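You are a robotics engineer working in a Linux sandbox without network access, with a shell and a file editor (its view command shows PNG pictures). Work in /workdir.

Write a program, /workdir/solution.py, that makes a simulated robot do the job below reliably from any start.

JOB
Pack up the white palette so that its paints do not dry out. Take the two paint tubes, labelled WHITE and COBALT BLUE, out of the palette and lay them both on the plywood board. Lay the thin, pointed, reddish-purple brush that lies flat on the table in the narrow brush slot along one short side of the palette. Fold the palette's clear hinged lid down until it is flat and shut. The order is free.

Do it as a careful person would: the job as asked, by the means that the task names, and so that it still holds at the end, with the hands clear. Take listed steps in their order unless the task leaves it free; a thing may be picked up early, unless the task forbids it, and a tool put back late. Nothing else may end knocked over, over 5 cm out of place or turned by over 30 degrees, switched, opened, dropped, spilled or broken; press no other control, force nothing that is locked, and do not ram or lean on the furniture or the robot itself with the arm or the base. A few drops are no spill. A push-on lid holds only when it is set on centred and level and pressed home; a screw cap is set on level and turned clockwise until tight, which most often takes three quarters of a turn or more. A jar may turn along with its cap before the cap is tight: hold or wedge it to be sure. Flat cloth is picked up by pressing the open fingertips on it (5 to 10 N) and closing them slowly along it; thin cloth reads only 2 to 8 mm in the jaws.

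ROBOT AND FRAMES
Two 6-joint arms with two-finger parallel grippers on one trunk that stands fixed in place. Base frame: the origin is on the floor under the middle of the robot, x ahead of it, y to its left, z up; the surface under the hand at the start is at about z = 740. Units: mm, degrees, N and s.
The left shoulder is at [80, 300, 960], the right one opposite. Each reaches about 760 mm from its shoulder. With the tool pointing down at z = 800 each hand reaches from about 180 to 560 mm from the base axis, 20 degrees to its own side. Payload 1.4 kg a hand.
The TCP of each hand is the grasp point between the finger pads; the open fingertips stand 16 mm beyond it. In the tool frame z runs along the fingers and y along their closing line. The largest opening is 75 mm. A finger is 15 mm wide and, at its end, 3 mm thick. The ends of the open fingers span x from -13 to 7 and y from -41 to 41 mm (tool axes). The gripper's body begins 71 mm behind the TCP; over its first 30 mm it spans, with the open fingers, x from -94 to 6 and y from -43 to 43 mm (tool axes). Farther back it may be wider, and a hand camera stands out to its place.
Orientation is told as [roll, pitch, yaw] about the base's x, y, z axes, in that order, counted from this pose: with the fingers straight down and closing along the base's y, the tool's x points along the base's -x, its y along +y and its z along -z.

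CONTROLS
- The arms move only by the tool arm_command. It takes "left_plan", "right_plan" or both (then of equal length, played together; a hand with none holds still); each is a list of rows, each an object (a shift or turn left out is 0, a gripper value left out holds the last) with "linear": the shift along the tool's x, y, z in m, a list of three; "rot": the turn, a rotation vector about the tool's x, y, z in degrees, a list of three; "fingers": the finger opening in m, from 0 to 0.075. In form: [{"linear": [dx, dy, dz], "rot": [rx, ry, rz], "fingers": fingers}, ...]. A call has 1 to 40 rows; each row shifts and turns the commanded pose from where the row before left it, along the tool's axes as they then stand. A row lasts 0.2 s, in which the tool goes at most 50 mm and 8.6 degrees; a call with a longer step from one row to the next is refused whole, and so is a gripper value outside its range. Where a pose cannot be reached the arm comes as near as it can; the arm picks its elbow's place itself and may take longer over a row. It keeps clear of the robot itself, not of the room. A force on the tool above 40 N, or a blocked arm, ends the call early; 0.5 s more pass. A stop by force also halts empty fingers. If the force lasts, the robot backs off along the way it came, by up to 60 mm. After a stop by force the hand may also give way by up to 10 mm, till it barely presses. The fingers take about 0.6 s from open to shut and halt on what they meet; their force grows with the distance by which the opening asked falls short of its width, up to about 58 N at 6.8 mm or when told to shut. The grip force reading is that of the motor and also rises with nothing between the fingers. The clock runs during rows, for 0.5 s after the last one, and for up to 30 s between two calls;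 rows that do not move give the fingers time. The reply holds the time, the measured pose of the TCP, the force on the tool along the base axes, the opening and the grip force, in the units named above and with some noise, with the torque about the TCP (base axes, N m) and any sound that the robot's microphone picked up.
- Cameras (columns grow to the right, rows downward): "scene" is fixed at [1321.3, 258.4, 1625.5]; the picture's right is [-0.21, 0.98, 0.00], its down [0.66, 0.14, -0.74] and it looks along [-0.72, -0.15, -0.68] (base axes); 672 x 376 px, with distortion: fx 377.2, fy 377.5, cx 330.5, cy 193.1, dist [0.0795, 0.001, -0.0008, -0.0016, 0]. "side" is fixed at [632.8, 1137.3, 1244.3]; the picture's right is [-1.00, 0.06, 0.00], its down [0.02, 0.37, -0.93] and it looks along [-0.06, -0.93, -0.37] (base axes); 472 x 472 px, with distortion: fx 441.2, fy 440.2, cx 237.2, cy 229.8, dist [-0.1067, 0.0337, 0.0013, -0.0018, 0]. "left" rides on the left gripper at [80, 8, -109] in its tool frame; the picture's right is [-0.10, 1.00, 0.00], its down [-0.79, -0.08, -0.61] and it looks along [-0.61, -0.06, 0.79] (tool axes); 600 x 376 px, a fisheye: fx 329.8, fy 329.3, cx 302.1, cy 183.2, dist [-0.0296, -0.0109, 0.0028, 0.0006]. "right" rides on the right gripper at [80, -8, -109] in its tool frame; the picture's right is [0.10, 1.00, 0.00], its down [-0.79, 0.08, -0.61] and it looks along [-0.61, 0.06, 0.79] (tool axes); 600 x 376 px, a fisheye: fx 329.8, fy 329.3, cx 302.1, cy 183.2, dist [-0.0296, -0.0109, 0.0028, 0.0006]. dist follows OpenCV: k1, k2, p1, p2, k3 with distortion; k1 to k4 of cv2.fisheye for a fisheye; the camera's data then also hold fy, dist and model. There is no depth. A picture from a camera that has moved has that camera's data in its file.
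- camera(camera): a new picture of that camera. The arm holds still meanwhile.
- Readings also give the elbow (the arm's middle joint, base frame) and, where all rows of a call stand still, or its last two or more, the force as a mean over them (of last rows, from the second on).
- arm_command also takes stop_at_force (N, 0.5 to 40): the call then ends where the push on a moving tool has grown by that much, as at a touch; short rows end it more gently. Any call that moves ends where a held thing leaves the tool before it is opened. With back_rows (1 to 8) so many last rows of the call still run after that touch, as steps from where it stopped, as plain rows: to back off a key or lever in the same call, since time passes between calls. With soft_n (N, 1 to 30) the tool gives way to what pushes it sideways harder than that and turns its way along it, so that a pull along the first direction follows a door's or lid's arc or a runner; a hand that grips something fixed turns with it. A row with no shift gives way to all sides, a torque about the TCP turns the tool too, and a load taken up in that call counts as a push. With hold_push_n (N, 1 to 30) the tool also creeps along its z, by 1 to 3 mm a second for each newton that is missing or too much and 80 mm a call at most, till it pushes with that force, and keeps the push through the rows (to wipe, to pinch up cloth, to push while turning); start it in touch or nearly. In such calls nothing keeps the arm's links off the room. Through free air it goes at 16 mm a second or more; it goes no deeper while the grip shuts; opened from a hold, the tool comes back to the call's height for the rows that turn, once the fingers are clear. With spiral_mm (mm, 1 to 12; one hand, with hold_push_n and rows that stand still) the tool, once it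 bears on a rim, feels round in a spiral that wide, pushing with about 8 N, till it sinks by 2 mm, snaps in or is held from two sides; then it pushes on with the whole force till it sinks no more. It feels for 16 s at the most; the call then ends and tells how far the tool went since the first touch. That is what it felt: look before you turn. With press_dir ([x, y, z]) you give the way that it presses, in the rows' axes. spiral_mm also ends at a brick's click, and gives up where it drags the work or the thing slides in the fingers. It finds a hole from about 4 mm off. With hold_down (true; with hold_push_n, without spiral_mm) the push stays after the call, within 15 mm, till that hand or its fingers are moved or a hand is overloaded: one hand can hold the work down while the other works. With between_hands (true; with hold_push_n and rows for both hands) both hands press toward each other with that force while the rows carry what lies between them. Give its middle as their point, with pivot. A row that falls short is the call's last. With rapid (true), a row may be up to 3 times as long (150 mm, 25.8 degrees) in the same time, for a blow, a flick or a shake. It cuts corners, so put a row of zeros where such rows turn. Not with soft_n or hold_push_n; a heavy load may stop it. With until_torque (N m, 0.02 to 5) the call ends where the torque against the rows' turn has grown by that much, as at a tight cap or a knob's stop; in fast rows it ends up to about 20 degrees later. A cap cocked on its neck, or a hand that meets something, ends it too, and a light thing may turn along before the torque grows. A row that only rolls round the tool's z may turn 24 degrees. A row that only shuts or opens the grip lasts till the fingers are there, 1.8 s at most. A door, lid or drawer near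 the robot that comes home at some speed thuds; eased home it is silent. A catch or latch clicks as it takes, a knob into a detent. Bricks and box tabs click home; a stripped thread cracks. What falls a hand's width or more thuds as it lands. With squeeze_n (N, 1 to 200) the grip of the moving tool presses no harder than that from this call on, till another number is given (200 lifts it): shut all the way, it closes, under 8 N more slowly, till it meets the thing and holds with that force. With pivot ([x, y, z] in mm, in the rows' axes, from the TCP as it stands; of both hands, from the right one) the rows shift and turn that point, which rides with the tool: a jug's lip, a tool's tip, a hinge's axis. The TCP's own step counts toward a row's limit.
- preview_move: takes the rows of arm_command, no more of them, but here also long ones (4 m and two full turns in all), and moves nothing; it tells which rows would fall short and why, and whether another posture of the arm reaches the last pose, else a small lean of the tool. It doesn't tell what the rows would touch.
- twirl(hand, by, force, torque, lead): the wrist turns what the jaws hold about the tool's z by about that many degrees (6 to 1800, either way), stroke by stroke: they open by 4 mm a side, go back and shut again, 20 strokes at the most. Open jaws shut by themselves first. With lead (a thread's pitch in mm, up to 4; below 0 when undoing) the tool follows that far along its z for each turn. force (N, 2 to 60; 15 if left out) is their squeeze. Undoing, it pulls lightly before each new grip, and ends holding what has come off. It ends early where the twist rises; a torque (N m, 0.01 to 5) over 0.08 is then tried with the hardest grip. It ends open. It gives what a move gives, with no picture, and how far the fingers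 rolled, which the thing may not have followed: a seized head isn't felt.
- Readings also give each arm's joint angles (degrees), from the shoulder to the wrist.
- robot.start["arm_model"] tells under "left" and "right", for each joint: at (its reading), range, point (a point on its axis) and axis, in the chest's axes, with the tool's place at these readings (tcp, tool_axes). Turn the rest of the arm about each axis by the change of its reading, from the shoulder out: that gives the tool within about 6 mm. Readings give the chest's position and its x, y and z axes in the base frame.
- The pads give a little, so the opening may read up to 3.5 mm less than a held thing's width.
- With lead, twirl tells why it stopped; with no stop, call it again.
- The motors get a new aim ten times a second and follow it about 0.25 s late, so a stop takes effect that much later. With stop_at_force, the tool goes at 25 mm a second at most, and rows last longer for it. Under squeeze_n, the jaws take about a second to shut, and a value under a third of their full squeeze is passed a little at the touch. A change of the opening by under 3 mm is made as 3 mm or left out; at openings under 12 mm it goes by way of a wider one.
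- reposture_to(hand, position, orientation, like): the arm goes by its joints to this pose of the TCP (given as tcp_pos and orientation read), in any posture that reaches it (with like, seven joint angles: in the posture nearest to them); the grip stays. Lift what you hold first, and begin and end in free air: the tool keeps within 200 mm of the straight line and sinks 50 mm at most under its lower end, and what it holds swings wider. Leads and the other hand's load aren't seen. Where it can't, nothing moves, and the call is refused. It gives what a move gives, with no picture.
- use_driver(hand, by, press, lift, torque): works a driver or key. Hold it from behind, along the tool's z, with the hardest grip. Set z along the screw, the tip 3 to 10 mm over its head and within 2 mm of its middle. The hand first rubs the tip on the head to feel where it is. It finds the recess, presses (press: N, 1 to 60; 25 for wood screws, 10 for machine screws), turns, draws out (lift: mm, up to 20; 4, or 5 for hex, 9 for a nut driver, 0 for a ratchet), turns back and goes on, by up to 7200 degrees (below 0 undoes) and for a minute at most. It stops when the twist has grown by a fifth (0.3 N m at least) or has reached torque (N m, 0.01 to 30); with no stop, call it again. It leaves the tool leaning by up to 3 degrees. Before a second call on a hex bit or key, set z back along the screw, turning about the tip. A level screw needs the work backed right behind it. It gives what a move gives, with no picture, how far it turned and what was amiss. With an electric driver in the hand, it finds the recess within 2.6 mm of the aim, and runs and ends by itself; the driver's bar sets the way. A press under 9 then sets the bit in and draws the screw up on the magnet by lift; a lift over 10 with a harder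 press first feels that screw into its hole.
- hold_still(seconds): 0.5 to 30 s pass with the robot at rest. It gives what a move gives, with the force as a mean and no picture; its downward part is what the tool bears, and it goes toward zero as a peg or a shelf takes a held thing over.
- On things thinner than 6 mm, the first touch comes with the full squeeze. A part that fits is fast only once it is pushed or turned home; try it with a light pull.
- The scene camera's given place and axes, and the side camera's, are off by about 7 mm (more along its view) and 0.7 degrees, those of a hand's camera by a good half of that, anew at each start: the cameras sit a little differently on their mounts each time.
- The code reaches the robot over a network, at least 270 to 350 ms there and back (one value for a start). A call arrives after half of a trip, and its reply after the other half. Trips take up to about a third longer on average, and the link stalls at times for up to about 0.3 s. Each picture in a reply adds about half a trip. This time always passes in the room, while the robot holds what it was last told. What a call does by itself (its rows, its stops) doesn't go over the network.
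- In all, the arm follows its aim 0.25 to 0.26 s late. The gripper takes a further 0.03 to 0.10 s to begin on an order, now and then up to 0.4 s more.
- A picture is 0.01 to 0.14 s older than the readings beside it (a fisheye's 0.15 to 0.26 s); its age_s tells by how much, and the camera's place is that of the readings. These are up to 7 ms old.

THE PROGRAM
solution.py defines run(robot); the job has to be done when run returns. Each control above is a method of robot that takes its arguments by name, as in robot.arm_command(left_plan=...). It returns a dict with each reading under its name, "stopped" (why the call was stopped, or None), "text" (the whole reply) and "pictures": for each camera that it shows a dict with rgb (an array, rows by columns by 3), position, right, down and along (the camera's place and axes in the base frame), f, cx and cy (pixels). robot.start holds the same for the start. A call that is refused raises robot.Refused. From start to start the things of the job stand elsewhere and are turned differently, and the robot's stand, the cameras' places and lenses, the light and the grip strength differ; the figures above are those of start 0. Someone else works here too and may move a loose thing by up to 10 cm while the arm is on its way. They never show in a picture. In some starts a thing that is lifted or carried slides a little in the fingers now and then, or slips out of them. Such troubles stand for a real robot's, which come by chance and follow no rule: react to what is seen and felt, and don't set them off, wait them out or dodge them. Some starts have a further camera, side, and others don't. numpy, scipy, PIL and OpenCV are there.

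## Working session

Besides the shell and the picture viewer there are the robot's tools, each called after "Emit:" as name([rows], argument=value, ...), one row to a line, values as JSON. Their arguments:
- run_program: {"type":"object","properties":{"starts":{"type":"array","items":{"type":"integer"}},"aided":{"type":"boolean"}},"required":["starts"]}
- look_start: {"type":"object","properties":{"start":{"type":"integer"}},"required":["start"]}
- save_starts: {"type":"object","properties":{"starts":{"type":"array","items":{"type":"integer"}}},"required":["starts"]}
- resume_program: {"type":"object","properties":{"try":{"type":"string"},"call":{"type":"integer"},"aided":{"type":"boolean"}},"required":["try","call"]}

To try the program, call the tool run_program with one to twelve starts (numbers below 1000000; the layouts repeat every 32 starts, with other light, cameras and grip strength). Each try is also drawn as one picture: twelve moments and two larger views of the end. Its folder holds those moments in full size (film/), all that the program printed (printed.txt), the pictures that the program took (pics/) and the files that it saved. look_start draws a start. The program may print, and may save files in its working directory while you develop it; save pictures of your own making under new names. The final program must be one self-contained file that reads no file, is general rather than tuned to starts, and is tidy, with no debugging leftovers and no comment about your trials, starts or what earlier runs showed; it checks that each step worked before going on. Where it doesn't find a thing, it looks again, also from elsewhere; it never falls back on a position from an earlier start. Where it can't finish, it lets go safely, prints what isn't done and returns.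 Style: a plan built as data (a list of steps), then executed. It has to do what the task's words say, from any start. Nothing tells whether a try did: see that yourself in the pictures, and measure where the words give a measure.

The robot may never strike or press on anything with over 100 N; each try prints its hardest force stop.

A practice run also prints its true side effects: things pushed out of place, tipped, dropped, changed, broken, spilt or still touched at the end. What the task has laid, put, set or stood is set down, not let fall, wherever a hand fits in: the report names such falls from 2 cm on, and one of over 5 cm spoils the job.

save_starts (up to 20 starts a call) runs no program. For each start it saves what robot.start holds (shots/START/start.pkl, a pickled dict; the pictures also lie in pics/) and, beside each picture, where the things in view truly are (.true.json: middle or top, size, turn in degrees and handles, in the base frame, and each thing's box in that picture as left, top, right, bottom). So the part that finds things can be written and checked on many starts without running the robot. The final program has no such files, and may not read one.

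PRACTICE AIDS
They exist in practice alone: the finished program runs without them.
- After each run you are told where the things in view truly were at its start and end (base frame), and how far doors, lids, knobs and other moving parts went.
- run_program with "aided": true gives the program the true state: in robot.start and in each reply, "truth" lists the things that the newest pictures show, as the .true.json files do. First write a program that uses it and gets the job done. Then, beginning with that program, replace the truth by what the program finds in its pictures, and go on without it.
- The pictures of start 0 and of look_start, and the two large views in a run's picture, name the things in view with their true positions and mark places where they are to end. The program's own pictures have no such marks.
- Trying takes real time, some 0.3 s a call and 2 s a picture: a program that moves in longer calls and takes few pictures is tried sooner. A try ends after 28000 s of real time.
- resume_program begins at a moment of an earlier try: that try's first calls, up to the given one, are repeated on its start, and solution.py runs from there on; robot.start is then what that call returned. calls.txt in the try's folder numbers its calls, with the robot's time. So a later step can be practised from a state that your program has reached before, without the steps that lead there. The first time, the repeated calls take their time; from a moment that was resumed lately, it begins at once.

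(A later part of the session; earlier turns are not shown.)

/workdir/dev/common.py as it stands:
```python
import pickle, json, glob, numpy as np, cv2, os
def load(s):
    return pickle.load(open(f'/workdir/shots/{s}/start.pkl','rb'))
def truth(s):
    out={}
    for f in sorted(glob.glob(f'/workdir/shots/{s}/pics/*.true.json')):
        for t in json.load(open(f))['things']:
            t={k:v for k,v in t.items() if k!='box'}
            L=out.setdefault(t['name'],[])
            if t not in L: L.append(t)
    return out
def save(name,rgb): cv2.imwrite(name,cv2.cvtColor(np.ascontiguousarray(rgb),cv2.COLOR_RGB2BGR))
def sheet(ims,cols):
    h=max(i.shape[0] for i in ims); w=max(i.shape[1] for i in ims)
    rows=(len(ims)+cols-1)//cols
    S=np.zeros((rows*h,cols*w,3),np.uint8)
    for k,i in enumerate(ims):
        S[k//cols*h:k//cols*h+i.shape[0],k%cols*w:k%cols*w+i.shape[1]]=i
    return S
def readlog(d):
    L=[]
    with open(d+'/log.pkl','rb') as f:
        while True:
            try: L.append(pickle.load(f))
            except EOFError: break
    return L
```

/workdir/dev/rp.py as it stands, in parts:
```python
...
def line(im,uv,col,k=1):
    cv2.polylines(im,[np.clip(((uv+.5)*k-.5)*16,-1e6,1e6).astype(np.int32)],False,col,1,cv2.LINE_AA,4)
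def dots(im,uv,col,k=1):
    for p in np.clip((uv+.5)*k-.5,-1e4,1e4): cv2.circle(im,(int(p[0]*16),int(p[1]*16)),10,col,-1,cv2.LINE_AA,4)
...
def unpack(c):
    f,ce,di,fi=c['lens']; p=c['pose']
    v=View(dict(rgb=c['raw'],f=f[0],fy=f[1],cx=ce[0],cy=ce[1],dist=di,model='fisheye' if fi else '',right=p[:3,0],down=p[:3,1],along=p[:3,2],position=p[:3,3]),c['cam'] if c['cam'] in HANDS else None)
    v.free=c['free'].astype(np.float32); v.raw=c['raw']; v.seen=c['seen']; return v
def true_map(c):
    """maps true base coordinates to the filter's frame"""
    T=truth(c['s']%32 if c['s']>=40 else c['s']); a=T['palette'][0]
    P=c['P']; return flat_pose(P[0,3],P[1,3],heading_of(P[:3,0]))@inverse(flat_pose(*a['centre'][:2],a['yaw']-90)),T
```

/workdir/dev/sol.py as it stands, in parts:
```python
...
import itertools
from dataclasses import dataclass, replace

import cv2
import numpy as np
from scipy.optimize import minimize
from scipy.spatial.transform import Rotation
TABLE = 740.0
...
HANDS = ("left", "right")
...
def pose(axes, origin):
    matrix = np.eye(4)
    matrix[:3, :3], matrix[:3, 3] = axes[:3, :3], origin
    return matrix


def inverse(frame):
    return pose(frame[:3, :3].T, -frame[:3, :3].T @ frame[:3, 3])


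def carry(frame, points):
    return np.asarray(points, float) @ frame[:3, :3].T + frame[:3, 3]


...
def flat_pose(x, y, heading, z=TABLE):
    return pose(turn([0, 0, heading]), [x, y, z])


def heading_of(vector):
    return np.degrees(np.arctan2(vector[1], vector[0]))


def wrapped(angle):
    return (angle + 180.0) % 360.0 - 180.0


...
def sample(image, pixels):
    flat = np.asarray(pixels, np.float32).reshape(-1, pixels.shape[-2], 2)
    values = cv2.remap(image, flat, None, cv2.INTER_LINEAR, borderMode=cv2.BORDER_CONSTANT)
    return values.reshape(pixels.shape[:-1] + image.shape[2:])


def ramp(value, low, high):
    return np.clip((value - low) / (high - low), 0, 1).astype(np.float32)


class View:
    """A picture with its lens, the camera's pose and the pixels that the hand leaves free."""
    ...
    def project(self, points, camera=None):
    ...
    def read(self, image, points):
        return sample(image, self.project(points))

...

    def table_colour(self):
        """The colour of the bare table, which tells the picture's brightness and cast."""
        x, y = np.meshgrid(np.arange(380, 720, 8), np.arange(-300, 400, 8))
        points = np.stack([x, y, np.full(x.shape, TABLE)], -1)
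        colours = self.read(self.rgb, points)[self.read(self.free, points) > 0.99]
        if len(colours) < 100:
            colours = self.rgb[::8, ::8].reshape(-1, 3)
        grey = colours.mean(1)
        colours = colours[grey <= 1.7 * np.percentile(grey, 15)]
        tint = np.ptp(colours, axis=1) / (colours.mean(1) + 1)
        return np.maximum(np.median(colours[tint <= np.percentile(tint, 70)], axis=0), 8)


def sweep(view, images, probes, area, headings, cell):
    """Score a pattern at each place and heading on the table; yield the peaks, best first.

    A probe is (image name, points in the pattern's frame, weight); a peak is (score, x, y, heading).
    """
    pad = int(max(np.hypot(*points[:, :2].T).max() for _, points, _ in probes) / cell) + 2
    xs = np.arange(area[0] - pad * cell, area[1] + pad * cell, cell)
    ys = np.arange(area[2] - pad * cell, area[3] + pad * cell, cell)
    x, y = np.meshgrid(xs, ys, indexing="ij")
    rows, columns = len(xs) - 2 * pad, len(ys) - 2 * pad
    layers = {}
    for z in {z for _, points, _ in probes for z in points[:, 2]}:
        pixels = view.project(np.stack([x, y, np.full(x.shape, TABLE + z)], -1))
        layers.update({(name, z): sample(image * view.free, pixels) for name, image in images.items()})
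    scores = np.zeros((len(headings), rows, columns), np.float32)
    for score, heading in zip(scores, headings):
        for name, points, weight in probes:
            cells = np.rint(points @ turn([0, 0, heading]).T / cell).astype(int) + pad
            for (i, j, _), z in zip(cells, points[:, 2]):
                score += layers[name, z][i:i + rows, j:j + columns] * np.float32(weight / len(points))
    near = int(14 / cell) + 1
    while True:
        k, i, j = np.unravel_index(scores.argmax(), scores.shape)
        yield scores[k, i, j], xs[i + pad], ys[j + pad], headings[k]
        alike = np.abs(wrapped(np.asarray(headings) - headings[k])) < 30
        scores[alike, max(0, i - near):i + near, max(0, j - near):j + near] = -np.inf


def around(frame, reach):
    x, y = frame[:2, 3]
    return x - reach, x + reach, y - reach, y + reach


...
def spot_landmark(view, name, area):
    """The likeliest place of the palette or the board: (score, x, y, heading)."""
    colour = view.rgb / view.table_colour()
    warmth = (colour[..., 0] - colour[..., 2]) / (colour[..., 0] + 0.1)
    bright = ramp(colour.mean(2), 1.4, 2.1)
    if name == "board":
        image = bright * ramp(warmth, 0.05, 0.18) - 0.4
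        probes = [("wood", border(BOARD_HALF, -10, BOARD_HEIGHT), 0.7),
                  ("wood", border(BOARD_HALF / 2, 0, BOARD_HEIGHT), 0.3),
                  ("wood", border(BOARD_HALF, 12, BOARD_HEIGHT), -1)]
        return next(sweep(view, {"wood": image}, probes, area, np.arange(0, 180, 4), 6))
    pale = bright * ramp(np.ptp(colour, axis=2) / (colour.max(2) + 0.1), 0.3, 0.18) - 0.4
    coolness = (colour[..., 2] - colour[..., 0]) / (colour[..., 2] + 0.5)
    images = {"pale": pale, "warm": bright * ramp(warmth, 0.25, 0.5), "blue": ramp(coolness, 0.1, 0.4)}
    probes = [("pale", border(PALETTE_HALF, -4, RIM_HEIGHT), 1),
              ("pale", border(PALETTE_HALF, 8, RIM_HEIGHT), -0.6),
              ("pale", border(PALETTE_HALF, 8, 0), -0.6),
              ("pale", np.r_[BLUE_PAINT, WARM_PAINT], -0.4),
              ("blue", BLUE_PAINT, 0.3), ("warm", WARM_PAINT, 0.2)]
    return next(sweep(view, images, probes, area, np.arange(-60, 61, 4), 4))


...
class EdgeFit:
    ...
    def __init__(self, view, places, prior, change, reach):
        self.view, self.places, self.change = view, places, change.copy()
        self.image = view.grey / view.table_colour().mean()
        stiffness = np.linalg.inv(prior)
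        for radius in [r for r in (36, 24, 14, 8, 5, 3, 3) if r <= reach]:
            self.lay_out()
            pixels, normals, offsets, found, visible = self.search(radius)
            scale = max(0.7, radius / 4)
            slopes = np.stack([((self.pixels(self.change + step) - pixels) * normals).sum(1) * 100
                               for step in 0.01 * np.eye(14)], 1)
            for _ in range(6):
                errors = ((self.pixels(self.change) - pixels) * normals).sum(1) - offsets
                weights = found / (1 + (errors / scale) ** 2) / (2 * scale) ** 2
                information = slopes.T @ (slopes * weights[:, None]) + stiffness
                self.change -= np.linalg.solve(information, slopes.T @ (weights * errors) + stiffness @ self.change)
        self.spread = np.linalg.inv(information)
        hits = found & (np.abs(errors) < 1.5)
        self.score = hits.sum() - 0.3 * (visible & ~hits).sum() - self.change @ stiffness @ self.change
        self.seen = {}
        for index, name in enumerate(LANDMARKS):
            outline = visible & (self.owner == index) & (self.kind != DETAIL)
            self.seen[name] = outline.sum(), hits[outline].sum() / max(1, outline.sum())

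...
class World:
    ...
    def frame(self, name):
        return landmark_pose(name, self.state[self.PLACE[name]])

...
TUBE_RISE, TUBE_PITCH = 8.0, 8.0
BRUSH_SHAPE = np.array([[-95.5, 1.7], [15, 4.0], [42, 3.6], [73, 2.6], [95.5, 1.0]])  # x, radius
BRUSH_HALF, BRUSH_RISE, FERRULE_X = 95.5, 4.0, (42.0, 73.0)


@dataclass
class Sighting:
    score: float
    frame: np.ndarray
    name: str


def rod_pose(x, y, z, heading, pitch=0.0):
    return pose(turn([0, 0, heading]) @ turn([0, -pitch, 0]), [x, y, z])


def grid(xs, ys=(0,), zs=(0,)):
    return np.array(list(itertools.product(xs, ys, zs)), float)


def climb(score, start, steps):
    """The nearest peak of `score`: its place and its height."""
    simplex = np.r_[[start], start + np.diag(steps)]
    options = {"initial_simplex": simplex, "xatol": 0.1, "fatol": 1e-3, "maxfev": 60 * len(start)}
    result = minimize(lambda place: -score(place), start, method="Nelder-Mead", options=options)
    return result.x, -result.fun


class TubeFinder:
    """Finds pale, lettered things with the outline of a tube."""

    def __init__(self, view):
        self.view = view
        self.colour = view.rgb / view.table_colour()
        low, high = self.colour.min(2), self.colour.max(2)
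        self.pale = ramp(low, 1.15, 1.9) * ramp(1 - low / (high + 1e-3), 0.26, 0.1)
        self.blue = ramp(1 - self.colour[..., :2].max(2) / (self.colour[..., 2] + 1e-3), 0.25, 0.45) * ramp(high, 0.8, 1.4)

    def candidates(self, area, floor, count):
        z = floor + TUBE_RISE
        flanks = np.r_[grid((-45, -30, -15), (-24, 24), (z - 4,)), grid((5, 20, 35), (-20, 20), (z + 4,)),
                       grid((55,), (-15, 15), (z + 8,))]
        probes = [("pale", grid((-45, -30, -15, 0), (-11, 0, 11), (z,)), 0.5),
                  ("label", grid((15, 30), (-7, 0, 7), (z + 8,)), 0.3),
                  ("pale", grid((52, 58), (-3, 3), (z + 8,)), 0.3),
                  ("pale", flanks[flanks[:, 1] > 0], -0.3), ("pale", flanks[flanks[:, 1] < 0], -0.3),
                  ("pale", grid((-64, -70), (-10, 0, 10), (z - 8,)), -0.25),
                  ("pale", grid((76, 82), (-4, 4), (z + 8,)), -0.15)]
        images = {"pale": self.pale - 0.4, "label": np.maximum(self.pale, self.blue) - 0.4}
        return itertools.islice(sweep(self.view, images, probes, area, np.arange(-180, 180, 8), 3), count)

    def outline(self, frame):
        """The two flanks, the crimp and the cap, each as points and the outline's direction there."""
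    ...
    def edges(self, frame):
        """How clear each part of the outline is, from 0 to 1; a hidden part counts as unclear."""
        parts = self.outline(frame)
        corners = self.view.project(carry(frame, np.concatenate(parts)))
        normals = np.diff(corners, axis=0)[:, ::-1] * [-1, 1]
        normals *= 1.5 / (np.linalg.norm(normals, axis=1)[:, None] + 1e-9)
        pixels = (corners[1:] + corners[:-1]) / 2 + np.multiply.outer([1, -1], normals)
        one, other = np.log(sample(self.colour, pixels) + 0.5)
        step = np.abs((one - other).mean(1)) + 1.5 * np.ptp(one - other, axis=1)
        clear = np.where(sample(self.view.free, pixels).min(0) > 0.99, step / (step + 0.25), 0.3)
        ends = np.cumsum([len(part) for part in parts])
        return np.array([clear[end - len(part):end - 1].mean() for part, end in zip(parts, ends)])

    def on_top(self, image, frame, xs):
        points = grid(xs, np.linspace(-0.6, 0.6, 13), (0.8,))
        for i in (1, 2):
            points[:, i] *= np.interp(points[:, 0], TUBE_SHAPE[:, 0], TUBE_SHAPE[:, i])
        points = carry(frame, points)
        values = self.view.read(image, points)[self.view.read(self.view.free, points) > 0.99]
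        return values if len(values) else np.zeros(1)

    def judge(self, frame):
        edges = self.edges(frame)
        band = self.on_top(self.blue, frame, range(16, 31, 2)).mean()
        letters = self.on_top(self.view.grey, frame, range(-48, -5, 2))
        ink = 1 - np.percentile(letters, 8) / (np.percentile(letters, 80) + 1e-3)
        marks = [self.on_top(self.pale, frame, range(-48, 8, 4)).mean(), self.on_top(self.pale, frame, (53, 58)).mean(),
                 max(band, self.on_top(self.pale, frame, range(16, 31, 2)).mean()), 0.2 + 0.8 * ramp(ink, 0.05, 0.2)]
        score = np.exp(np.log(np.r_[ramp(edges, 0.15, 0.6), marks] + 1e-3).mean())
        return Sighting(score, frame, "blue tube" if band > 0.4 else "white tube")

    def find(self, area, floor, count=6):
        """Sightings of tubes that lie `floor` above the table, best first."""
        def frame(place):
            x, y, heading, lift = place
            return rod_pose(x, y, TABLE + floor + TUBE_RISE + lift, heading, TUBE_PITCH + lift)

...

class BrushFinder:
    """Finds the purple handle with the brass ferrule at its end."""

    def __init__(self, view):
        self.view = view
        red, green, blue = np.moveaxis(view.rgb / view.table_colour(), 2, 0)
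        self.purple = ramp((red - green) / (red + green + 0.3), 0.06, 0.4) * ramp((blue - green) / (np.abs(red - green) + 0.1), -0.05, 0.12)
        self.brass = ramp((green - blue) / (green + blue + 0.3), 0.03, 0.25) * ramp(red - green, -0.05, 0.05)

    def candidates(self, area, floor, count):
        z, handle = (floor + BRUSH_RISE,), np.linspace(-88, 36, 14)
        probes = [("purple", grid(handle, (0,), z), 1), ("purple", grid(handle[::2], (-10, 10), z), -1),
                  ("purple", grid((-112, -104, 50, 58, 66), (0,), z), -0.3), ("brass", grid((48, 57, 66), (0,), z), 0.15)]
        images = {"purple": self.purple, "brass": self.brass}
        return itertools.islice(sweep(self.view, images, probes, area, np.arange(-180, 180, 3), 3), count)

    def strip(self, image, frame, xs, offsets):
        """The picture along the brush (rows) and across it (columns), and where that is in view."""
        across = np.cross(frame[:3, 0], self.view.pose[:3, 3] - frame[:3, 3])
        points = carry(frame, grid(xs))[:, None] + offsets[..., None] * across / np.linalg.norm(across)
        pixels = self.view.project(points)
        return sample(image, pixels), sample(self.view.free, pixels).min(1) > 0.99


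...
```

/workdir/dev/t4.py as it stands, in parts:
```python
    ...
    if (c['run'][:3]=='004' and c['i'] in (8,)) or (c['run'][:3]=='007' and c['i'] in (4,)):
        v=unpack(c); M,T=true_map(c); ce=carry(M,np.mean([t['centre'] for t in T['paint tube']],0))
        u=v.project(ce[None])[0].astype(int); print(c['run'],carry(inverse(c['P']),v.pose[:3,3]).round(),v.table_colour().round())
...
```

```bash
cd /workdir/dev; cat > t6.py <<'EOF'
from rp import *; import time,sys
np.set_printoptions(precision=2,suppress=True,linewidth=170)
C=pickle.load(open('c1.pkl','rb'))
def comps(F,frame):
    band = F.on_top(F.blue, frame, range(16, 31, 2)).mean()
    letters = F.on_top(F.view.grey, frame, range(-48, -5, 2))
    ink = 1 - np.percentile(letters, 8) / (np.percentile(letters, 80) + 1e-3)
    return np.r_[F.edges(frame),F.on_top(F.pale, frame, range(-48, 8, 4)).mean(), F.on_top(F.pale, frame, (53, 58)).mean(), max(band, F.on_top(F.pale, frame, range(16, 31, 2)).mean()),ink]
TT=[];FF=[];ims=[]
for c in C:
    if c['cam'] not in HANDS or c['seen']['palette'][1]<.7: continue
    v=unpack(c); M,T=true_map(c)
    tr=[rod_pose(*carry(M,t['centre']),t['yaw']-90+heading_of(M[:3,0]),90-t['tilt']) for t in T['paint tube']]
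    vis=[v.read(v.free,carry(f,grid(np.linspace(-56,66,12),(-12,12)))).mean() for f in tr]
    F=TubeFinder(v); S=F.find(around(c['P'],170),5)
    for f,vi in zip(tr,vis):
        m=[s for s in S if np.linalg.norm(s.frame[:3,3]-f[:3,3])<14 and s.frame[:3,0]@f[:3,0]>.9]
        e=carry(inverse(f),v.pose[:3,3]); el=np.degrees(np.arcsin(e[2]/np.linalg.norm(e)))
        if vi>.99 and el>30:
            if m: TT.append(comps(F,m[0].frame))
            if not m or m[0].score<.9: print(c['run'],c['i'],m[0].score if m else 0,e,round(el))
    for s in S:
        if all(np.linalg.norm(s.frame[:3,3]-f[:3,3])>30 for f in tr) and s.score>.6:
            FF.append(np.r_[comps(F,s.frame),carry(inverse(c['P']),s.frame[:3,3])[:2]])
print(len(TT)); print(np.percentile(TT,[0,3,20,50],axis=0)); print(len(FF)); print(np.percentile(FF,[10,50,90,100],axis=0))
EOF
python t6.py
```

```text
004_start1 21 0 [307.68 151.04 254.93] 37
004_start1 26 0 [302.44 143.27 251.8 ] 37
004_start18 12 0 [225.14 -34.05 160.25] 35
004_start18 21 0.79838324 [277.47 184.   247.37] 37
004_start2 14 0.6472841 [168.98 -57.85 106.74] 31
004_start2 21 0 [309.19 155.56 258.48] 37
004_start2 26 0 [301.98 147.58 253.59] 37
004_start29 21 0.8330874 [290.91 113.09 254.94] 39
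004_start29 26 0.83269566 [287.88 108.58 253.64] 40
004_start7 21 0.88143575 [297.05 118.32 253.04] 38
004_start7 21 0 [292.5  148.52 252.67] 38
004_start7 26 0.87773144 [295.28 114.8  248.32] 38
004_start7 26 0 [290.55 145.06 247.97] 37
004_start8 21 0.8663108 [307.21 124.36 258.57] 38
004_start8 21 0 [302.97 154.07 258.16] 37
004_start8 22 0.85966676 [211.8   49.79 219.55] 45
004_start8 23 0.75099254 [170.62  19.49 177.19] 46
004_start8 26 0.8723108 [303.11 118.76 255.06] 38
004_start8 26 0 [298.58 148.66 254.68] 37
102
[[0.38 0.28 0.22 0.43 0.68 0.7  0.58 0.07]
 [0.52 0.36 0.5  0.56 0.76 0.93 0.95 0.2 ]
 [0.65 0.61 0.6  0.65 0.93 0.99 1.   0.28]
 [0.68 0.74 0.67 0.69 0.98 1.   1.   0.34]]
238
[[   0.28    0.27    0.3     0.35    0.61    0.45    0.63    0.19 -109.63 -106.24]
 [   0.41    0.39    0.49    0.45    0.89    0.91    0.97    0.29   -7.89   13.07]
 [   0.69    0.68    0.74    0.59    0.99    1.      1.      0.6   133.79   91.06]
 [   0.8     0.78    0.83    0.79    1.      1.      1.      0.84  167.3    98.59]]
```

```bash
cd /workdir/dev; cat > t7.py <<'EOF'
from rp import *; import time,sys
C=pickle.load(open('c1.pkl','rb')); ims=[]
for run,i in (('004_start8',21),('004_start8',23),('004_start18',12)):
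    c=[c for c in C if c['run']==run and c['i']==i][0]; v=unpack(c); F=TubeFinder(v); print(v.table_colour())
    im=v.raw.copy()
    for s in F.find(around(c['P'],170),5)[:3]:
        for p in F.outline(s.frame): line(im,v.project(carry(s.frame,p)),(255,0,0))
    ims+=[im,(np.dstack([F.pale,F.pale,np.maximum(F.pale,F.blue)])*255).astype(np.uint8)]
save('sc.png',sheet(ims,2))
EOF
python t7.py
```

```text
[123.94806 117.62098 114.53251]
[114.348305 109.65799  107.165924]
[34.642204 40.489624 44.040012]
```

View /workdir/dev/sc.png

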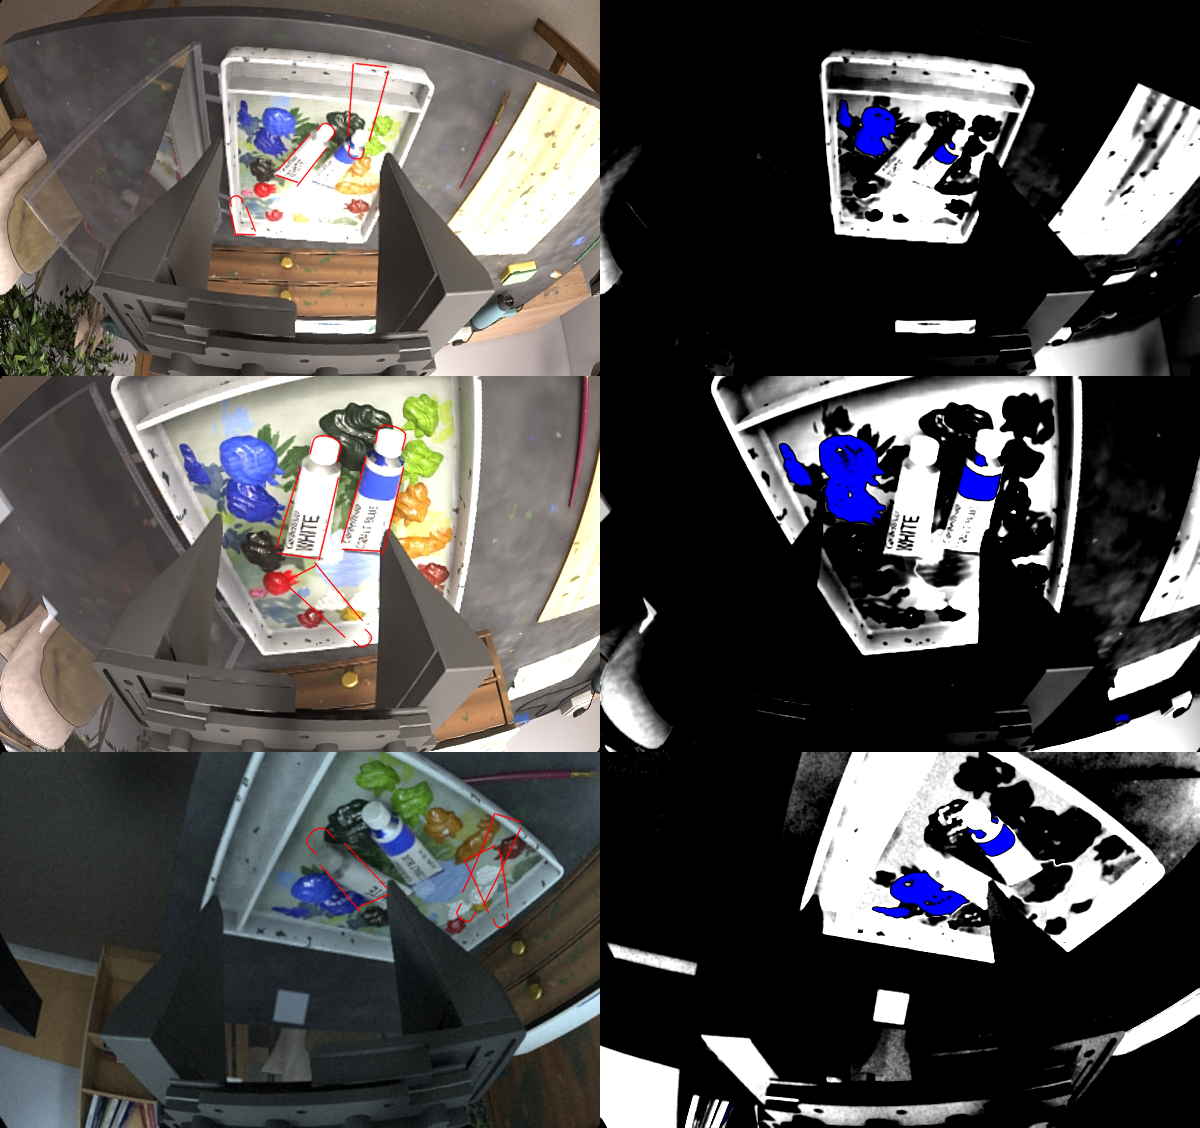

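```bash
cd /workdir/dev; cat > t8.py <<'EOF'
from rp import *; import time,sys
C=pickle.load(open('c1.pkl','rb'))
for run in sorted({c['run'] for c in C}):
    print(run,*[f"{c['cam'][0]}{unpack(c).table_colour().mean():.0f}/{c['raw'].mean():.0f}" for c in C if c['run']==run])
for cam in ('left','right','scene'):
    print(cam,*[f"{View(load(s)['pictures'][cam]).table_colour().mean():.0f}/{load(s)['pictures'][cam]['rgb'].mean():.0f}" for s in range(40)])
EOF
python t8.py
```

```text
004_start1 s77/81 s118/102 l78/113 l68/101 l74/109 l66/99 l56/90 l49/67 l56/79 l55/81 l56/84 l54/76 l55/74 l41/60 l42/61 l43/61 l51/89 l58/81 l53/91 l55/89 r72/92 r91/99 r93/118 r81/109 r54/115 r67/112 r95/106
004_start18 s109/97 s79/97 l85/117 l78/110 l74/106 l75/110 l64/82 l55/71 l51/75 l60/82 l62/82 l65/83 l40/62 l38/57 l40/60 l43/61 l59/83 l65/72 l68/91 l62/81 r97/81 r115/107 r108/105 r54/106 r49/105 r99/102 r104/100
004_start2 s93/94 s78/104 l70/93 l75/98 l78/103 l79/104 l51/75 l54/68 l56/76 l51/73 l56/79 l53/75 l48/68 l50/72 l43/61 l48/69 l51/80 l69/74 l61/98 l53/77 r74/86 r97/97 r94/108 r93/106 r91/114 r64/110 r98/99
004_start29 s95/104 s77/97 l102/151 l81/129 l90/142 l78/128 l60/94 l58/82 l48/78 l67/93 l69/92 l65/85 l57/80 l49/71 l52/73 l50/72 l56/92 l60/92 l69/87 l64/99 r90/83 r97/101 r108/117 r65/111 r55/105 r107/114 r95/99
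004_start7 s74/88 s79/94 l93/129 l80/114 l83/120 l85/124 l63/92 l58/80 l51/75 l51/81 l58/89 l56/84 l47/73 l44/67 l46/69 l46/68 l65/92 l61/83 l73/95 l64/91 r97/84 r108/107 r109/110 r65/103 r53/106 r105/110 r111/111
004_start8 s92/93 s75/96 l94/130 l75/107 l74/106 l85/121 l65/102 l66/92 l60/84 l64/94 l63/94 l65/93 l62/81 l50/74 l51/78 l50/74 l62/105 l61/88 l64/99 l67/106 r107/108 r119/121 r132/142 r110/130 r70/137 r131/135 r122/124
007_start0 s114/104 s73/90 l101/143 l77/101 l78/101 l75/99 l78/99 l96/105
007_start22 s122/94 s76/95 l74/110 l70/96 l70/84 l69/90 l76/100 l77/95
007_start5 s108/86 s96/103 l75/113 l63/78 l65/71 l62/72 l67/80 l72/79
left 75/114 63/115 46/91 74/125 76/111 67/109 78/126 76/103 92/126 80/118 136/175 77/118 50/101 67/106 47/106 100/121 61/108 89/129 67/109 95/140 66/119 86/127 82/123 70/119 82/147 59/122 61/121 88/124 70/108 84/112 86/116 68/121 74/101 71/128 56/109 73/127 78/113 80/124 65/103 65/105
right 79/98 65/75 69/80 66/94 72/83 66/91 69/91 65/81 80/97 80/104 70/102 58/76 57/73 74/94 90/92 65/78 68/89 54/63 60/74 76/94 74/102 91/96 75/92 56/84 108/113 60/70 67/93 63/77 76/100 23/79 65/81 55/72 83/102 78/91 77/87 70/101 61/74 76/107 90/100 69/82
scene 108/104 76/81 94/94 122/101 80/87 107/86 96/86 69/88 96/93 53/99 108/106 105/97 103/97 99/94 107/103 81/94 116/99 94/95 107/97 111/108 106/90 114/95 122/94 88/85 110/110 56/100 114/98 105/93 96/86 96/104 109/95 103/100 95/87 99/95 91/99 142/106 90/95 121/106 107/96 73/94
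```

```bash
cd /workdir/dev; python - <<'EOF'
import re
p=open('p1_geo.py').read()
old=p[p.index("    def table_colour(self):"):p.index("def sweep(")]
new='''    @cached_property
    def colour(self):
        """The picture freed of brightness and cast: the bare table is 1, and white is neutral."""
        x, y = np.meshgrid(np.arange(380, 720, 8), np.arange(-300, 400, 8))
        points = np.stack([x, y, np.full(x.shape, TABLE)], -1)
        colours = self.read(self.rgb, points)[self.read(self.free, points) > 0.99]
        if len(colours) < 100:
            colours = self.rgb[::8, ::8].reshape(-1, 3)
        grey = colours.mean(1)
        colours = colours[grey <= 1.7 * np.percentile(grey, 15)]
        tint = np.ptp(colours, axis=1) / (colours.mean(1) + 1)
        table = np.clip(np.median(colours[tint <= np.percentile(tint, 70)], axis=0), 8, 200)
        stretch = np.maximum(1, 1.8 / (255 / table - 1))
        excess = self.rgb / table - 1
        return 1 + np.minimum(np.maximum(excess, excess * stretch), ((255 / table - 1) * stretch).min())


'''
p=p.replace(old,new).replace("from dataclasses import dataclass, replace\n","from dataclasses import dataclass, replace\nfrom functools import cached_property\n").replace("import minimize","import least_squares, minimize")
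open('p1_geo.py','w').write(p)
p=open('p2_world.py').read()
p=p.replace("colour = view.rgb / view.table_colour()","colour = view.colour").replace("view.grey / view.table_colour().mean()","view.colour.mean(2)")
open('p2_world.py','w').write(p)
p=open('p3_find.py').read()
p=p.replace('''        self.colour = view.rgb / view.table_colour()
        low, high = self.colour.min(2), self.colour.max(2)
        self.pale = ramp(low, 1.15, 1.9) * ramp(1 - low / (high + 1e-3), 0.26, 0.1)
        self.blue = ramp(1 - self.colour[..., :2].max(2) / (self.colour[..., 2] + 1e-3), 0.25, 0.45) * ramp(high, 0.8, 1.4)
''','''        low, high = view.colour.min(2), view.colour.max(2)
        tint = 1 - low / (high + 1e-3)
        self.pale = ramp(low, 1.1, 1.7) * ramp(tint, 0.28, 0.12)
        self.white = ramp(low, 1.1, 2.8) * ramp(tint, 0.26, 0.04)
        self.blue = ramp(1 - view.colour[..., :2].max(2) / (high + 1e-3), 0.25, 0.45) * ramp(high, 0.8, 1.4)
''').replace("sample(self.colour, pixels)","sample(self.view.colour, pixels)")
p=p.replace('images = {"pale": self.pale - 0.4, "label": np.maximum(self.pale, self.blue) - 0.4}','images = {"pale": self.white - 0.4, "label": np.maximum(self.white, self.blue) - 0.4}')
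p=p.replace("ramp(edges, 0.15, 0.6)","ramp(edges, 0.2, 0.62)").replace("count=6","count=12")
p=p[:p.index("class BrushFinder")]+'''@dataclass
class Trace:
    """A brush as one picture shows it: rays to the handle's middle line, and to its ends by their x."""
    score: float
    eye: np.ndarray
    line: np.ndarray
    ends: dict

    def misses(self, frame):
        normals = unit(np.cross(frame[:3, 0], self.line))
        across = normals @ (frame[:3, 3] - self.eye) * np.sqrt(6 / len(self.line))
        ends = [np.cross(carry(frame, [x, 0, 0]) - self.eye, ray) for x, ray in self.ends.items()]
        return np.concatenate([across, *ends])


def fit_brush(traces, frame, level=True):
    """The brush's pose that suits the traces; a `level` brush keeps the height and pitch of `frame`."""
    start = np.r_[frame[:3, 3], heading_of(frame[:3, 0]), np.degrees(np.arcsin(frame[2, 0]))]
    hold = np.array([0.01, 0.01, 20 if level else 0.02, 0.01, 20 if level else 0.02])

    def misses(place):
        return np.concatenate([trace.misses(rod_pose(*place)) for trace in traces] + [hold * (place - start)])

    return rod_pose(*least_squares(misses, start).x)


class BrushFinder:
    """Finds the purple handle with the brass ferrule at its end."""

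    def __init__(self, view):
        self.view = view
        red, green, blue = np.moveaxis(view.colour, 2, 0)
        self.purple = ramp((red - green) / (red + green + 0.3), 0.06, 0.4)
        self.purple *= ramp((blue - green) / (np.abs(red - green) + 0.1), 0.0, 0.15)
        self.brass = ramp((green - blue) / (green + blue + 0.3), 0.03, 0.25) * ramp(red - green, -0.05, 0.05)

    def candidates(self, area, floor, count):
        z, handle = (floor + BRUSH_RISE,), np.linspace(-88, 36, 14)
        probes = [("purple", grid(handle, (0,), z), 1), ("purple", grid(handle[::2], (-10, 10), z), -1),
                  ("purple", grid((-112, -104, 50, 58, 66), (0,), z), -0.3),
                  ("brass", grid((48, 57, 66), (0,), z), 0.2), ("brass", grid((52, 62), (-10, 10), z), -0.2)]
        images = {"purple": self.purple, "brass": self.brass}
        return itertools.islice(sweep(self.view, images, probes, area, np.arange(-180, 180, 3), 3), count)

    def trace(self, frame):
        """Follow the handle where it lies near `frame`; None if it does not."""
        eye, xs = self.view.pose[:3, 3], np.arange(-140, 90, 0.5)
        across = unit(np.cross(frame[:3, 0], eye - frame[:3, 3]))
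        points = carry(frame, grid(xs))[:, None] + np.arange(-10, 10.1, 0.5)[:, None] * across
        free = self.view.read(self.view.free, points) > 0.99
        purple = self.view.read(self.purple, points) * free
        free = free[:, 11:-11].all(1)
        depth = purple[:, 8:-8].max(1) - np.maximum(purple[:, 0], purple[:, -1])
        full = np.sort(depth)[-60]
        rows = np.nonzero(free & (depth > max(0.45 * full, 0.05)))[0]
        gaps = np.nonzero(np.diff(np.cumsum(free)[rows]) > 24)[0]
        rows = max(np.split(rows, gaps + 1), key=len)
        if len(rows) < 40:
            return None
        line = unit((points[rows] * purple[rows, :, None]).sum(1) / purple[rows].sum(1)[:, None] - eye)
        ends = {x: ray for x, ray, beyond in ((-BRUSH_HALF, line[0], free[:rows[0]][-10:]),
                                              (FERRULE_X, line[-1], free[rows[-1] + 1:][:10])) if beyond.sum() == 10}
        expected = free & (xs > -BRUSH_HALF) & (xs < FERRULE_X)
        overlap = expected[rows].sum() / max(expected.sum() + (~expected[rows]).sum(), 100)
        return Trace(overlap * min(1.0, 0.4 + full), eye, line, ends)

    def refine(self, frame):
        for _ in range(3):
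            trace = self.trace(frame)
            if trace is None:
                return Sighting(0.0, frame, "brush")
            frame = fit_brush([trace], frame)
        return Sighting(trace.score, frame, "brush")

    def sense(self, frame):
        """Above 0 where the ferrule and the thick part of the handle lie toward the frame's x."""
        def mean(image, xs, ys):
            return self.view.read(image * self.view.free, carry(frame, grid(xs, ys))).mean()

        def bristle_end(xs, handle):
            brass = mean(self.brass, xs, (-1, 0, 1)) - mean(self.brass, xs, (-9, 9))
            return abs(brass) + mean(self.purple, handle, np.arange(-6, 7))

        return bristle_end(range(46, 70, 2), range(0, 36, 3)) - bristle_end(range(-123, -99, 2), range(-89, -53, 3))

    def find(self, area, floor, count=3):
        """Sightings of a brush that lies about `floor` above the table, best first."""
        found = [self.refine(rod_pose(x, y, TABLE + floor + BRUSH_RISE, heading))
                 for _, x, y, heading in self.candidates(area, floor, count)]
        about_face = flat_pose(FERRULE_X - BRUSH_HALF, 0, 180, 0)
        found = [item if self.sense(item.frame) > 0 else replace(item, frame=item.frame @ about_face) for item in found]
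        return sorted(found, key=lambda sighting: -sighting.score)
'''
p=p.replace('''BRUSH_SHAPE = np.array([[-95.5, 1.7], [15, 4.0], [42, 3.6], [73, 2.6], [95.5, 1.0]])  # x, radius
BRUSH_HALF, BRUSH_RISE, FERRULE_X = 95.5, 4.0, (42.0, 73.0)''','BRUSH_HALF, BRUSH_RISE, FERRULE_X = 95.5, 4.0, 42.0')
p=p.replace('''def grid(''','''def unit(vectors):
    return vectors / np.linalg.norm(vectors, axis=-1, keepdims=True)


def grid(''')
open('p3_find.py','w').write(p)
EOF
cat > mk.sh <<'EOF'
#!/bin/sh
cd /workdir/dev
python - "$@" <<'PY'
import sys,os
parts=[open(f).read().strip('\n') for f in ('p1_geo.py','p2_world.py','p3_find.py','p4_arm.py','p5_job.py') if os.path.exists(f)]
s='\n\n\n'.join(parts)+'\n'; open('sol.py','w').write(s)
if len(sys.argv)>1:
    open('../solution.py','w').write(s+''.join('\n\n'+open(f).read() for f in sys.argv[1:] if f!='final'))
PY
EOF
chmod +x mk.sh; ./mk.sh; python t6.py
cat > t9.py <<'EOF'
from rp import *; import time,sys
np.set_printoptions(precision=1,suppress=True,linewidth=170)
C=pickle.load(open('c1.pkl','rb')); E=[]
for c in C:
    v=unpack(c); M,T=true_map(c); t=T['round brush'][0]
    f=rod_pose(*carry(M,t['centre']),t['yaw']+heading_of(M[:3,0]))
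    vi=v.read(v.free,carry(f,grid(np.linspace(-95,70,20)))).mean()
    t0=time.time(); F=BrushFinder(v); S=F.find((200,800,-250,400),0); dt=time.time()-t0
    s=S[0]; e=np.r_[carry(inverse(f),s.frame[:3,3])[:2],wrapped(heading_of(s.frame[:3,0])-heading_of(f[:3,0]))]
    ok=np.abs(e).max()<6
    if (vi>.6 and (not ok or s.score<.7)) or (s.score>.45 and not ok): print(c['run'],c['i'],c['cam'],f'vis {vi:.2f} score {s.score:.2f} sense {F.sense(s.frame):.2f}',e,round(dt,2))
    if ok and c['cam']=='left': E.append(e)
print(len(E),np.mean(E,0),np.std(E,0))
EOF
python t9.py
```

```text
004_start1 21 0.8959191 [312.08 121.61 255.32] 37
004_start1 21 0.8346802 [307.68 151.04 254.93] 37
004_start1 26 0.841419 [302.44 143.27 251.8 ] 37
004_start18 12 0 [225.14 -34.05 160.25] 35
004_start18 21 0.8063258 [277.47 184.   247.37] 37
004_start2 14 0.76585007 [168.98 -57.85 106.74] 31
004_start2 21 0.8448765 [309.19 155.56 258.48] 37
004_start2 26 0.8795858 [301.98 147.58 253.59] 37
004_start29 24 0.7057554 [129.12   9.88 128.44] 45
004_start7 21 0.8865933 [297.05 118.32 253.04] 38
004_start7 21 0.8240968 [292.5  148.52 252.67] 38
004_start7 26 0.88179576 [295.28 114.8  248.32] 38
004_start7 26 0.7867278 [290.55 145.06 247.97] 37
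004_start8 21 0.873904 [307.21 124.36 258.57] 38
004_start8 21 0.75151724 [302.97 154.07 258.16] 37
004_start8 26 0.8921553 [303.11 118.76 255.06] 38
004_start8 26 0.75714636 [298.58 148.66 254.68] 37
110
[[0.35 0.31 0.35 0.54 0.79 0.88 0.5  0.01]
 [0.57 0.39 0.46 0.59 0.89 0.93 0.93 0.07]
 [0.66 0.64 0.57 0.66 0.98 1.   1.   0.27]
 [0.68 0.74 0.67 0.7  1.   1.   1.   0.33]]
312
[[  0.3    0.3    0.3    0.34   0.59   0.59   0.73   0.14 -66.44 -98.91]
 [  0.42   0.43   0.53   0.44   0.9    0.98   1.     0.31  80.79  11.43]
 [  0.63   0.65   0.77   0.57   1.     1.     1.     0.66 153.94  67.56]
 [  0.78   0.77   0.83   0.79   1.     1.     1.     0.9  171.    99.65]]
004_start1 0 scene vis 1.00 score 0.45 sense 0.20 [ 6.7 -0.3 -1.9] 0.16
004_start1 1 side vis 1.00 score 0.32 sense 0.10 [21.6  2.1  2.9] 0.14
004_start1 7 left vis 0.25 score 0.72 sense 0.27 [-51.8   0.7 178.4] 0.16
004_start1 20 right vis 1.00 score 0.81 sense 0.28 [7.4 1.7 4.3] 0.18
004_start1 23 right vis 0.60 score 0.99 sense 0.35 [-50.3   1.2 178.2] 0.16
004_start18 0 scene vis 1.00 score 0.00 sense 0.55 [   1.9 -139.8 -148.6] 0.12
004_start18 1 side vis 1.00 score 0.48 sense 0.08 [12.3  4.5  4.5] 0.16
004_start18 6 left vis 0.90 score 0.83 sense 0.25 [11.4 -1.5 -3.8] 0.16
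004_start18 7 left vis 1.00 score 0.79 sense 0.27 [20.9 -1.8 -3.4] 0.17
004_start18 8 left vis 1.00 score 0.76 sense 0.19 [22.7 -1.1 -3.6] 0.16
004_start18 9 left vis 1.00 score 0.79 sense 0.16 [-30.1   2.7 175.8] 0.15
004_start18 10 left vis 1.00 score 0.81 sense 0.11 [-32.3   3.  175.9] 0.15
004_start18 11 left vis 1.00 score 0.81 sense 0.15 [-31.8   2.7 175.6] 0.15
004_start18 12 left vis 1.00 score 0.85 sense 0.77 [14.4 -1.  -3.1] 0.15
004_start18 17 left vis 0.50 score 0.91 sense 0.24 [-35.1   3.  178.5] 0.16
004_start18 19 left vis 0.90 score 0.84 sense 0.40 [12.  -0.5 -3.1] 0.17
004_start18 22 right vis 1.00 score 0.70 sense 0.29 [27.1 -0.7 -2.2] 0.16
004_start18 23 right vis 1.00 score 0.70 sense 0.22 [28.7 -0.8 -2.4] 0.17
004_start18 24 right vis 1.00 score 0.64 sense 0.01 [35.3 -1.1 -2.7] 0.17
004_start18 25 right vis 1.00 score 0.57 sense 0.02 [36.  -0.7 -1.9] 0.17
004_start2 0 scene vis 1.00 score 0.00 sense 0.55 [  57.3  236.9 -155.6] 0.15
004_start2 1 side vis 1.00 score 0.57 sense 0.35 [11.5 -0.2  1.7] 0.18
004_start2 20 right vis 1.00 score 0.65 sense 0.12 [9.5 2.3 1.9] 0.15
004_start2 26 right vis 0.49 score 0.50 sense 1.01 [-7.9 -0.6 -0.4] 0.15
004_start29 0 scene vis 1.00 score 0.00 sense 0.50 [-251.    94.7   72.8] 0.1
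004_start29 1 side vis 1.00 score 0.07 sense 0.03 [-237.   184.6 -104.6] 0.13
004_start29 20 right vis 0.81 score 0.07 sense 0.01 [45.5 12.8 36.3] 0.17
004_start29 23 right vis 0.45 score 0.99 sense 0.21 [-50.9   0.6 178.8] 0.14
004_start29 24 right vis 0.40 score 0.96 sense 0.16 [-53.5   0.  176.9] 0.15
004_start29 25 right vis 0.65 score 0.69 sense 0.55 [-1.2 -1.7 -1.4] 0.16
004_start7 0 scene vis 1.00 score 0.00 sense 0.28 [-115.6 -137.1   15.1] 0.11
004_start7 1 side vis 1.00 score 0.00 sense 0.35 [148.7 291.1 105.2] 0.1
004_start7 21 right vis 0.40 score 0.99 sense 0.28 [ -52.5   -0.5 -179.2] 0.15
004_start7 26 right vis 0.37 score 0.98 sense 0.29 [ -53.8   -0.6 -179.3] 0.15
004_start8 0 scene vis 1.00 score 0.39 sense 0.04 [13.2 -2.9 -5.9] 0.14
004_start8 1 side vis 1.00 score 0.48 sense 0.03 [ -48.2   -3.6 -173.5] 0.15
004_start8 7 left vis 0.43 score 0.99 sense 0.30 [-50.6   0.8 178.9] 0.16
004_start8 8 left vis 0.35 score 0.99 sense 0.34 [-50.4   0.8 178.2] 0.16
004_start8 20 right vis 1.00 score 0.71 sense 0.19 [12.1  1.9  5.5] 0.17
007_start0 0 scene vis 1.00 score 0.41 sense 0.09 [6.2 2.8 0.3] 0.15
007_start0 1 side vis 1.00 score 0.17 sense 0.02 [ 8.8 22.1 56.8] 0.13
007_start22 0 scene vis 1.00 score 0.00 sense 0.41 [-14.7  89.8  57.1] 0.1
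007_start22 1 side vis 1.00 score 0.42 sense 0.04 [ 30.7  17.9 -15.5] 0.26
007_start22 2 left vis 1.00 score 0.84 sense 0.75 [ 18.1 -12.3  -2.4] 0.16
007_start22 4 left vis 1.00 score 0.83 sense 0.39 [7.3 1.2 3.2] 0.17
007_start22 5 left vis 1.00 score 0.81 sense 0.66 [9.3 2.9 7.1] 0.16
007_start22 6 left vis 1.00 score 0.80 sense 0.36 [10.6  3.8 11.8] 0.16
007_start22 7 left vis 0.75 score 0.99 sense 0.69 [   9.1   -0.7 -179.4] 0.14
007_start5 0 scene vis 1.00 score 0.00 sense 0.50 [ -97.4  298.4 -126.2] 0.1
007_start5 1 side vis 1.00 score 0.41 sense 0.05 [16.2  0.8  4.6] 0.13
007_start5 2 left vis 1.00 score 0.97 sense 1.05 [-7.3 -1.9  1.3] 0.14
007_start5 4 left vis 0.70 score 1.00 sense 0.08 [-48.2   0.3 178.7] 0.15
007_start5 5 left vis 0.70 score 1.00 sense 0.03 [ 6.5 -0.5 -1.7] 0.16
007_start5 6 left vis 0.30 score 0.59 sense 0.33 [-47.7   1.8 177.5] 0.15
65 [ 0.   0.2 -0.2] [2.9 1.3 1.3]
```

```bash
cd /workdir/dev; cat > t10.py <<'EOF'
from rp import *; import time,sys
C=pickle.load(open('c1.pkl','rb')); ims=[]
for run,i in (('004_start18',6),('004_start18',7),('007_start22',3),('007_start22',5),('007_start5',2),('007_start5',4)):
    c=[c for c in C if c['run']==run and c['i']==i][0]; v=unpack(c); F=BrushFinder(v); M,T=true_map(c); t=T['round brush'][0]
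    f=rod_pose(*carry(M,t['centre']),t['yaw']+heading_of(M[:3,0]))
    im=v.raw.copy(); s=F.find((200,800,-250,400),0)[0]
    dots(im,v.project(carry(s.frame,grid((-95.5,-30,42,73,95.5)))),(255,0,0)); dots(im,v.project(carry(f,grid((-95.5,-30,42,73,95.5)))),(0,255,0))
    ims+=[im]
save('sc.png',sheet(ims,2))
EOF
python t10.py
```

```text
(no output)
```

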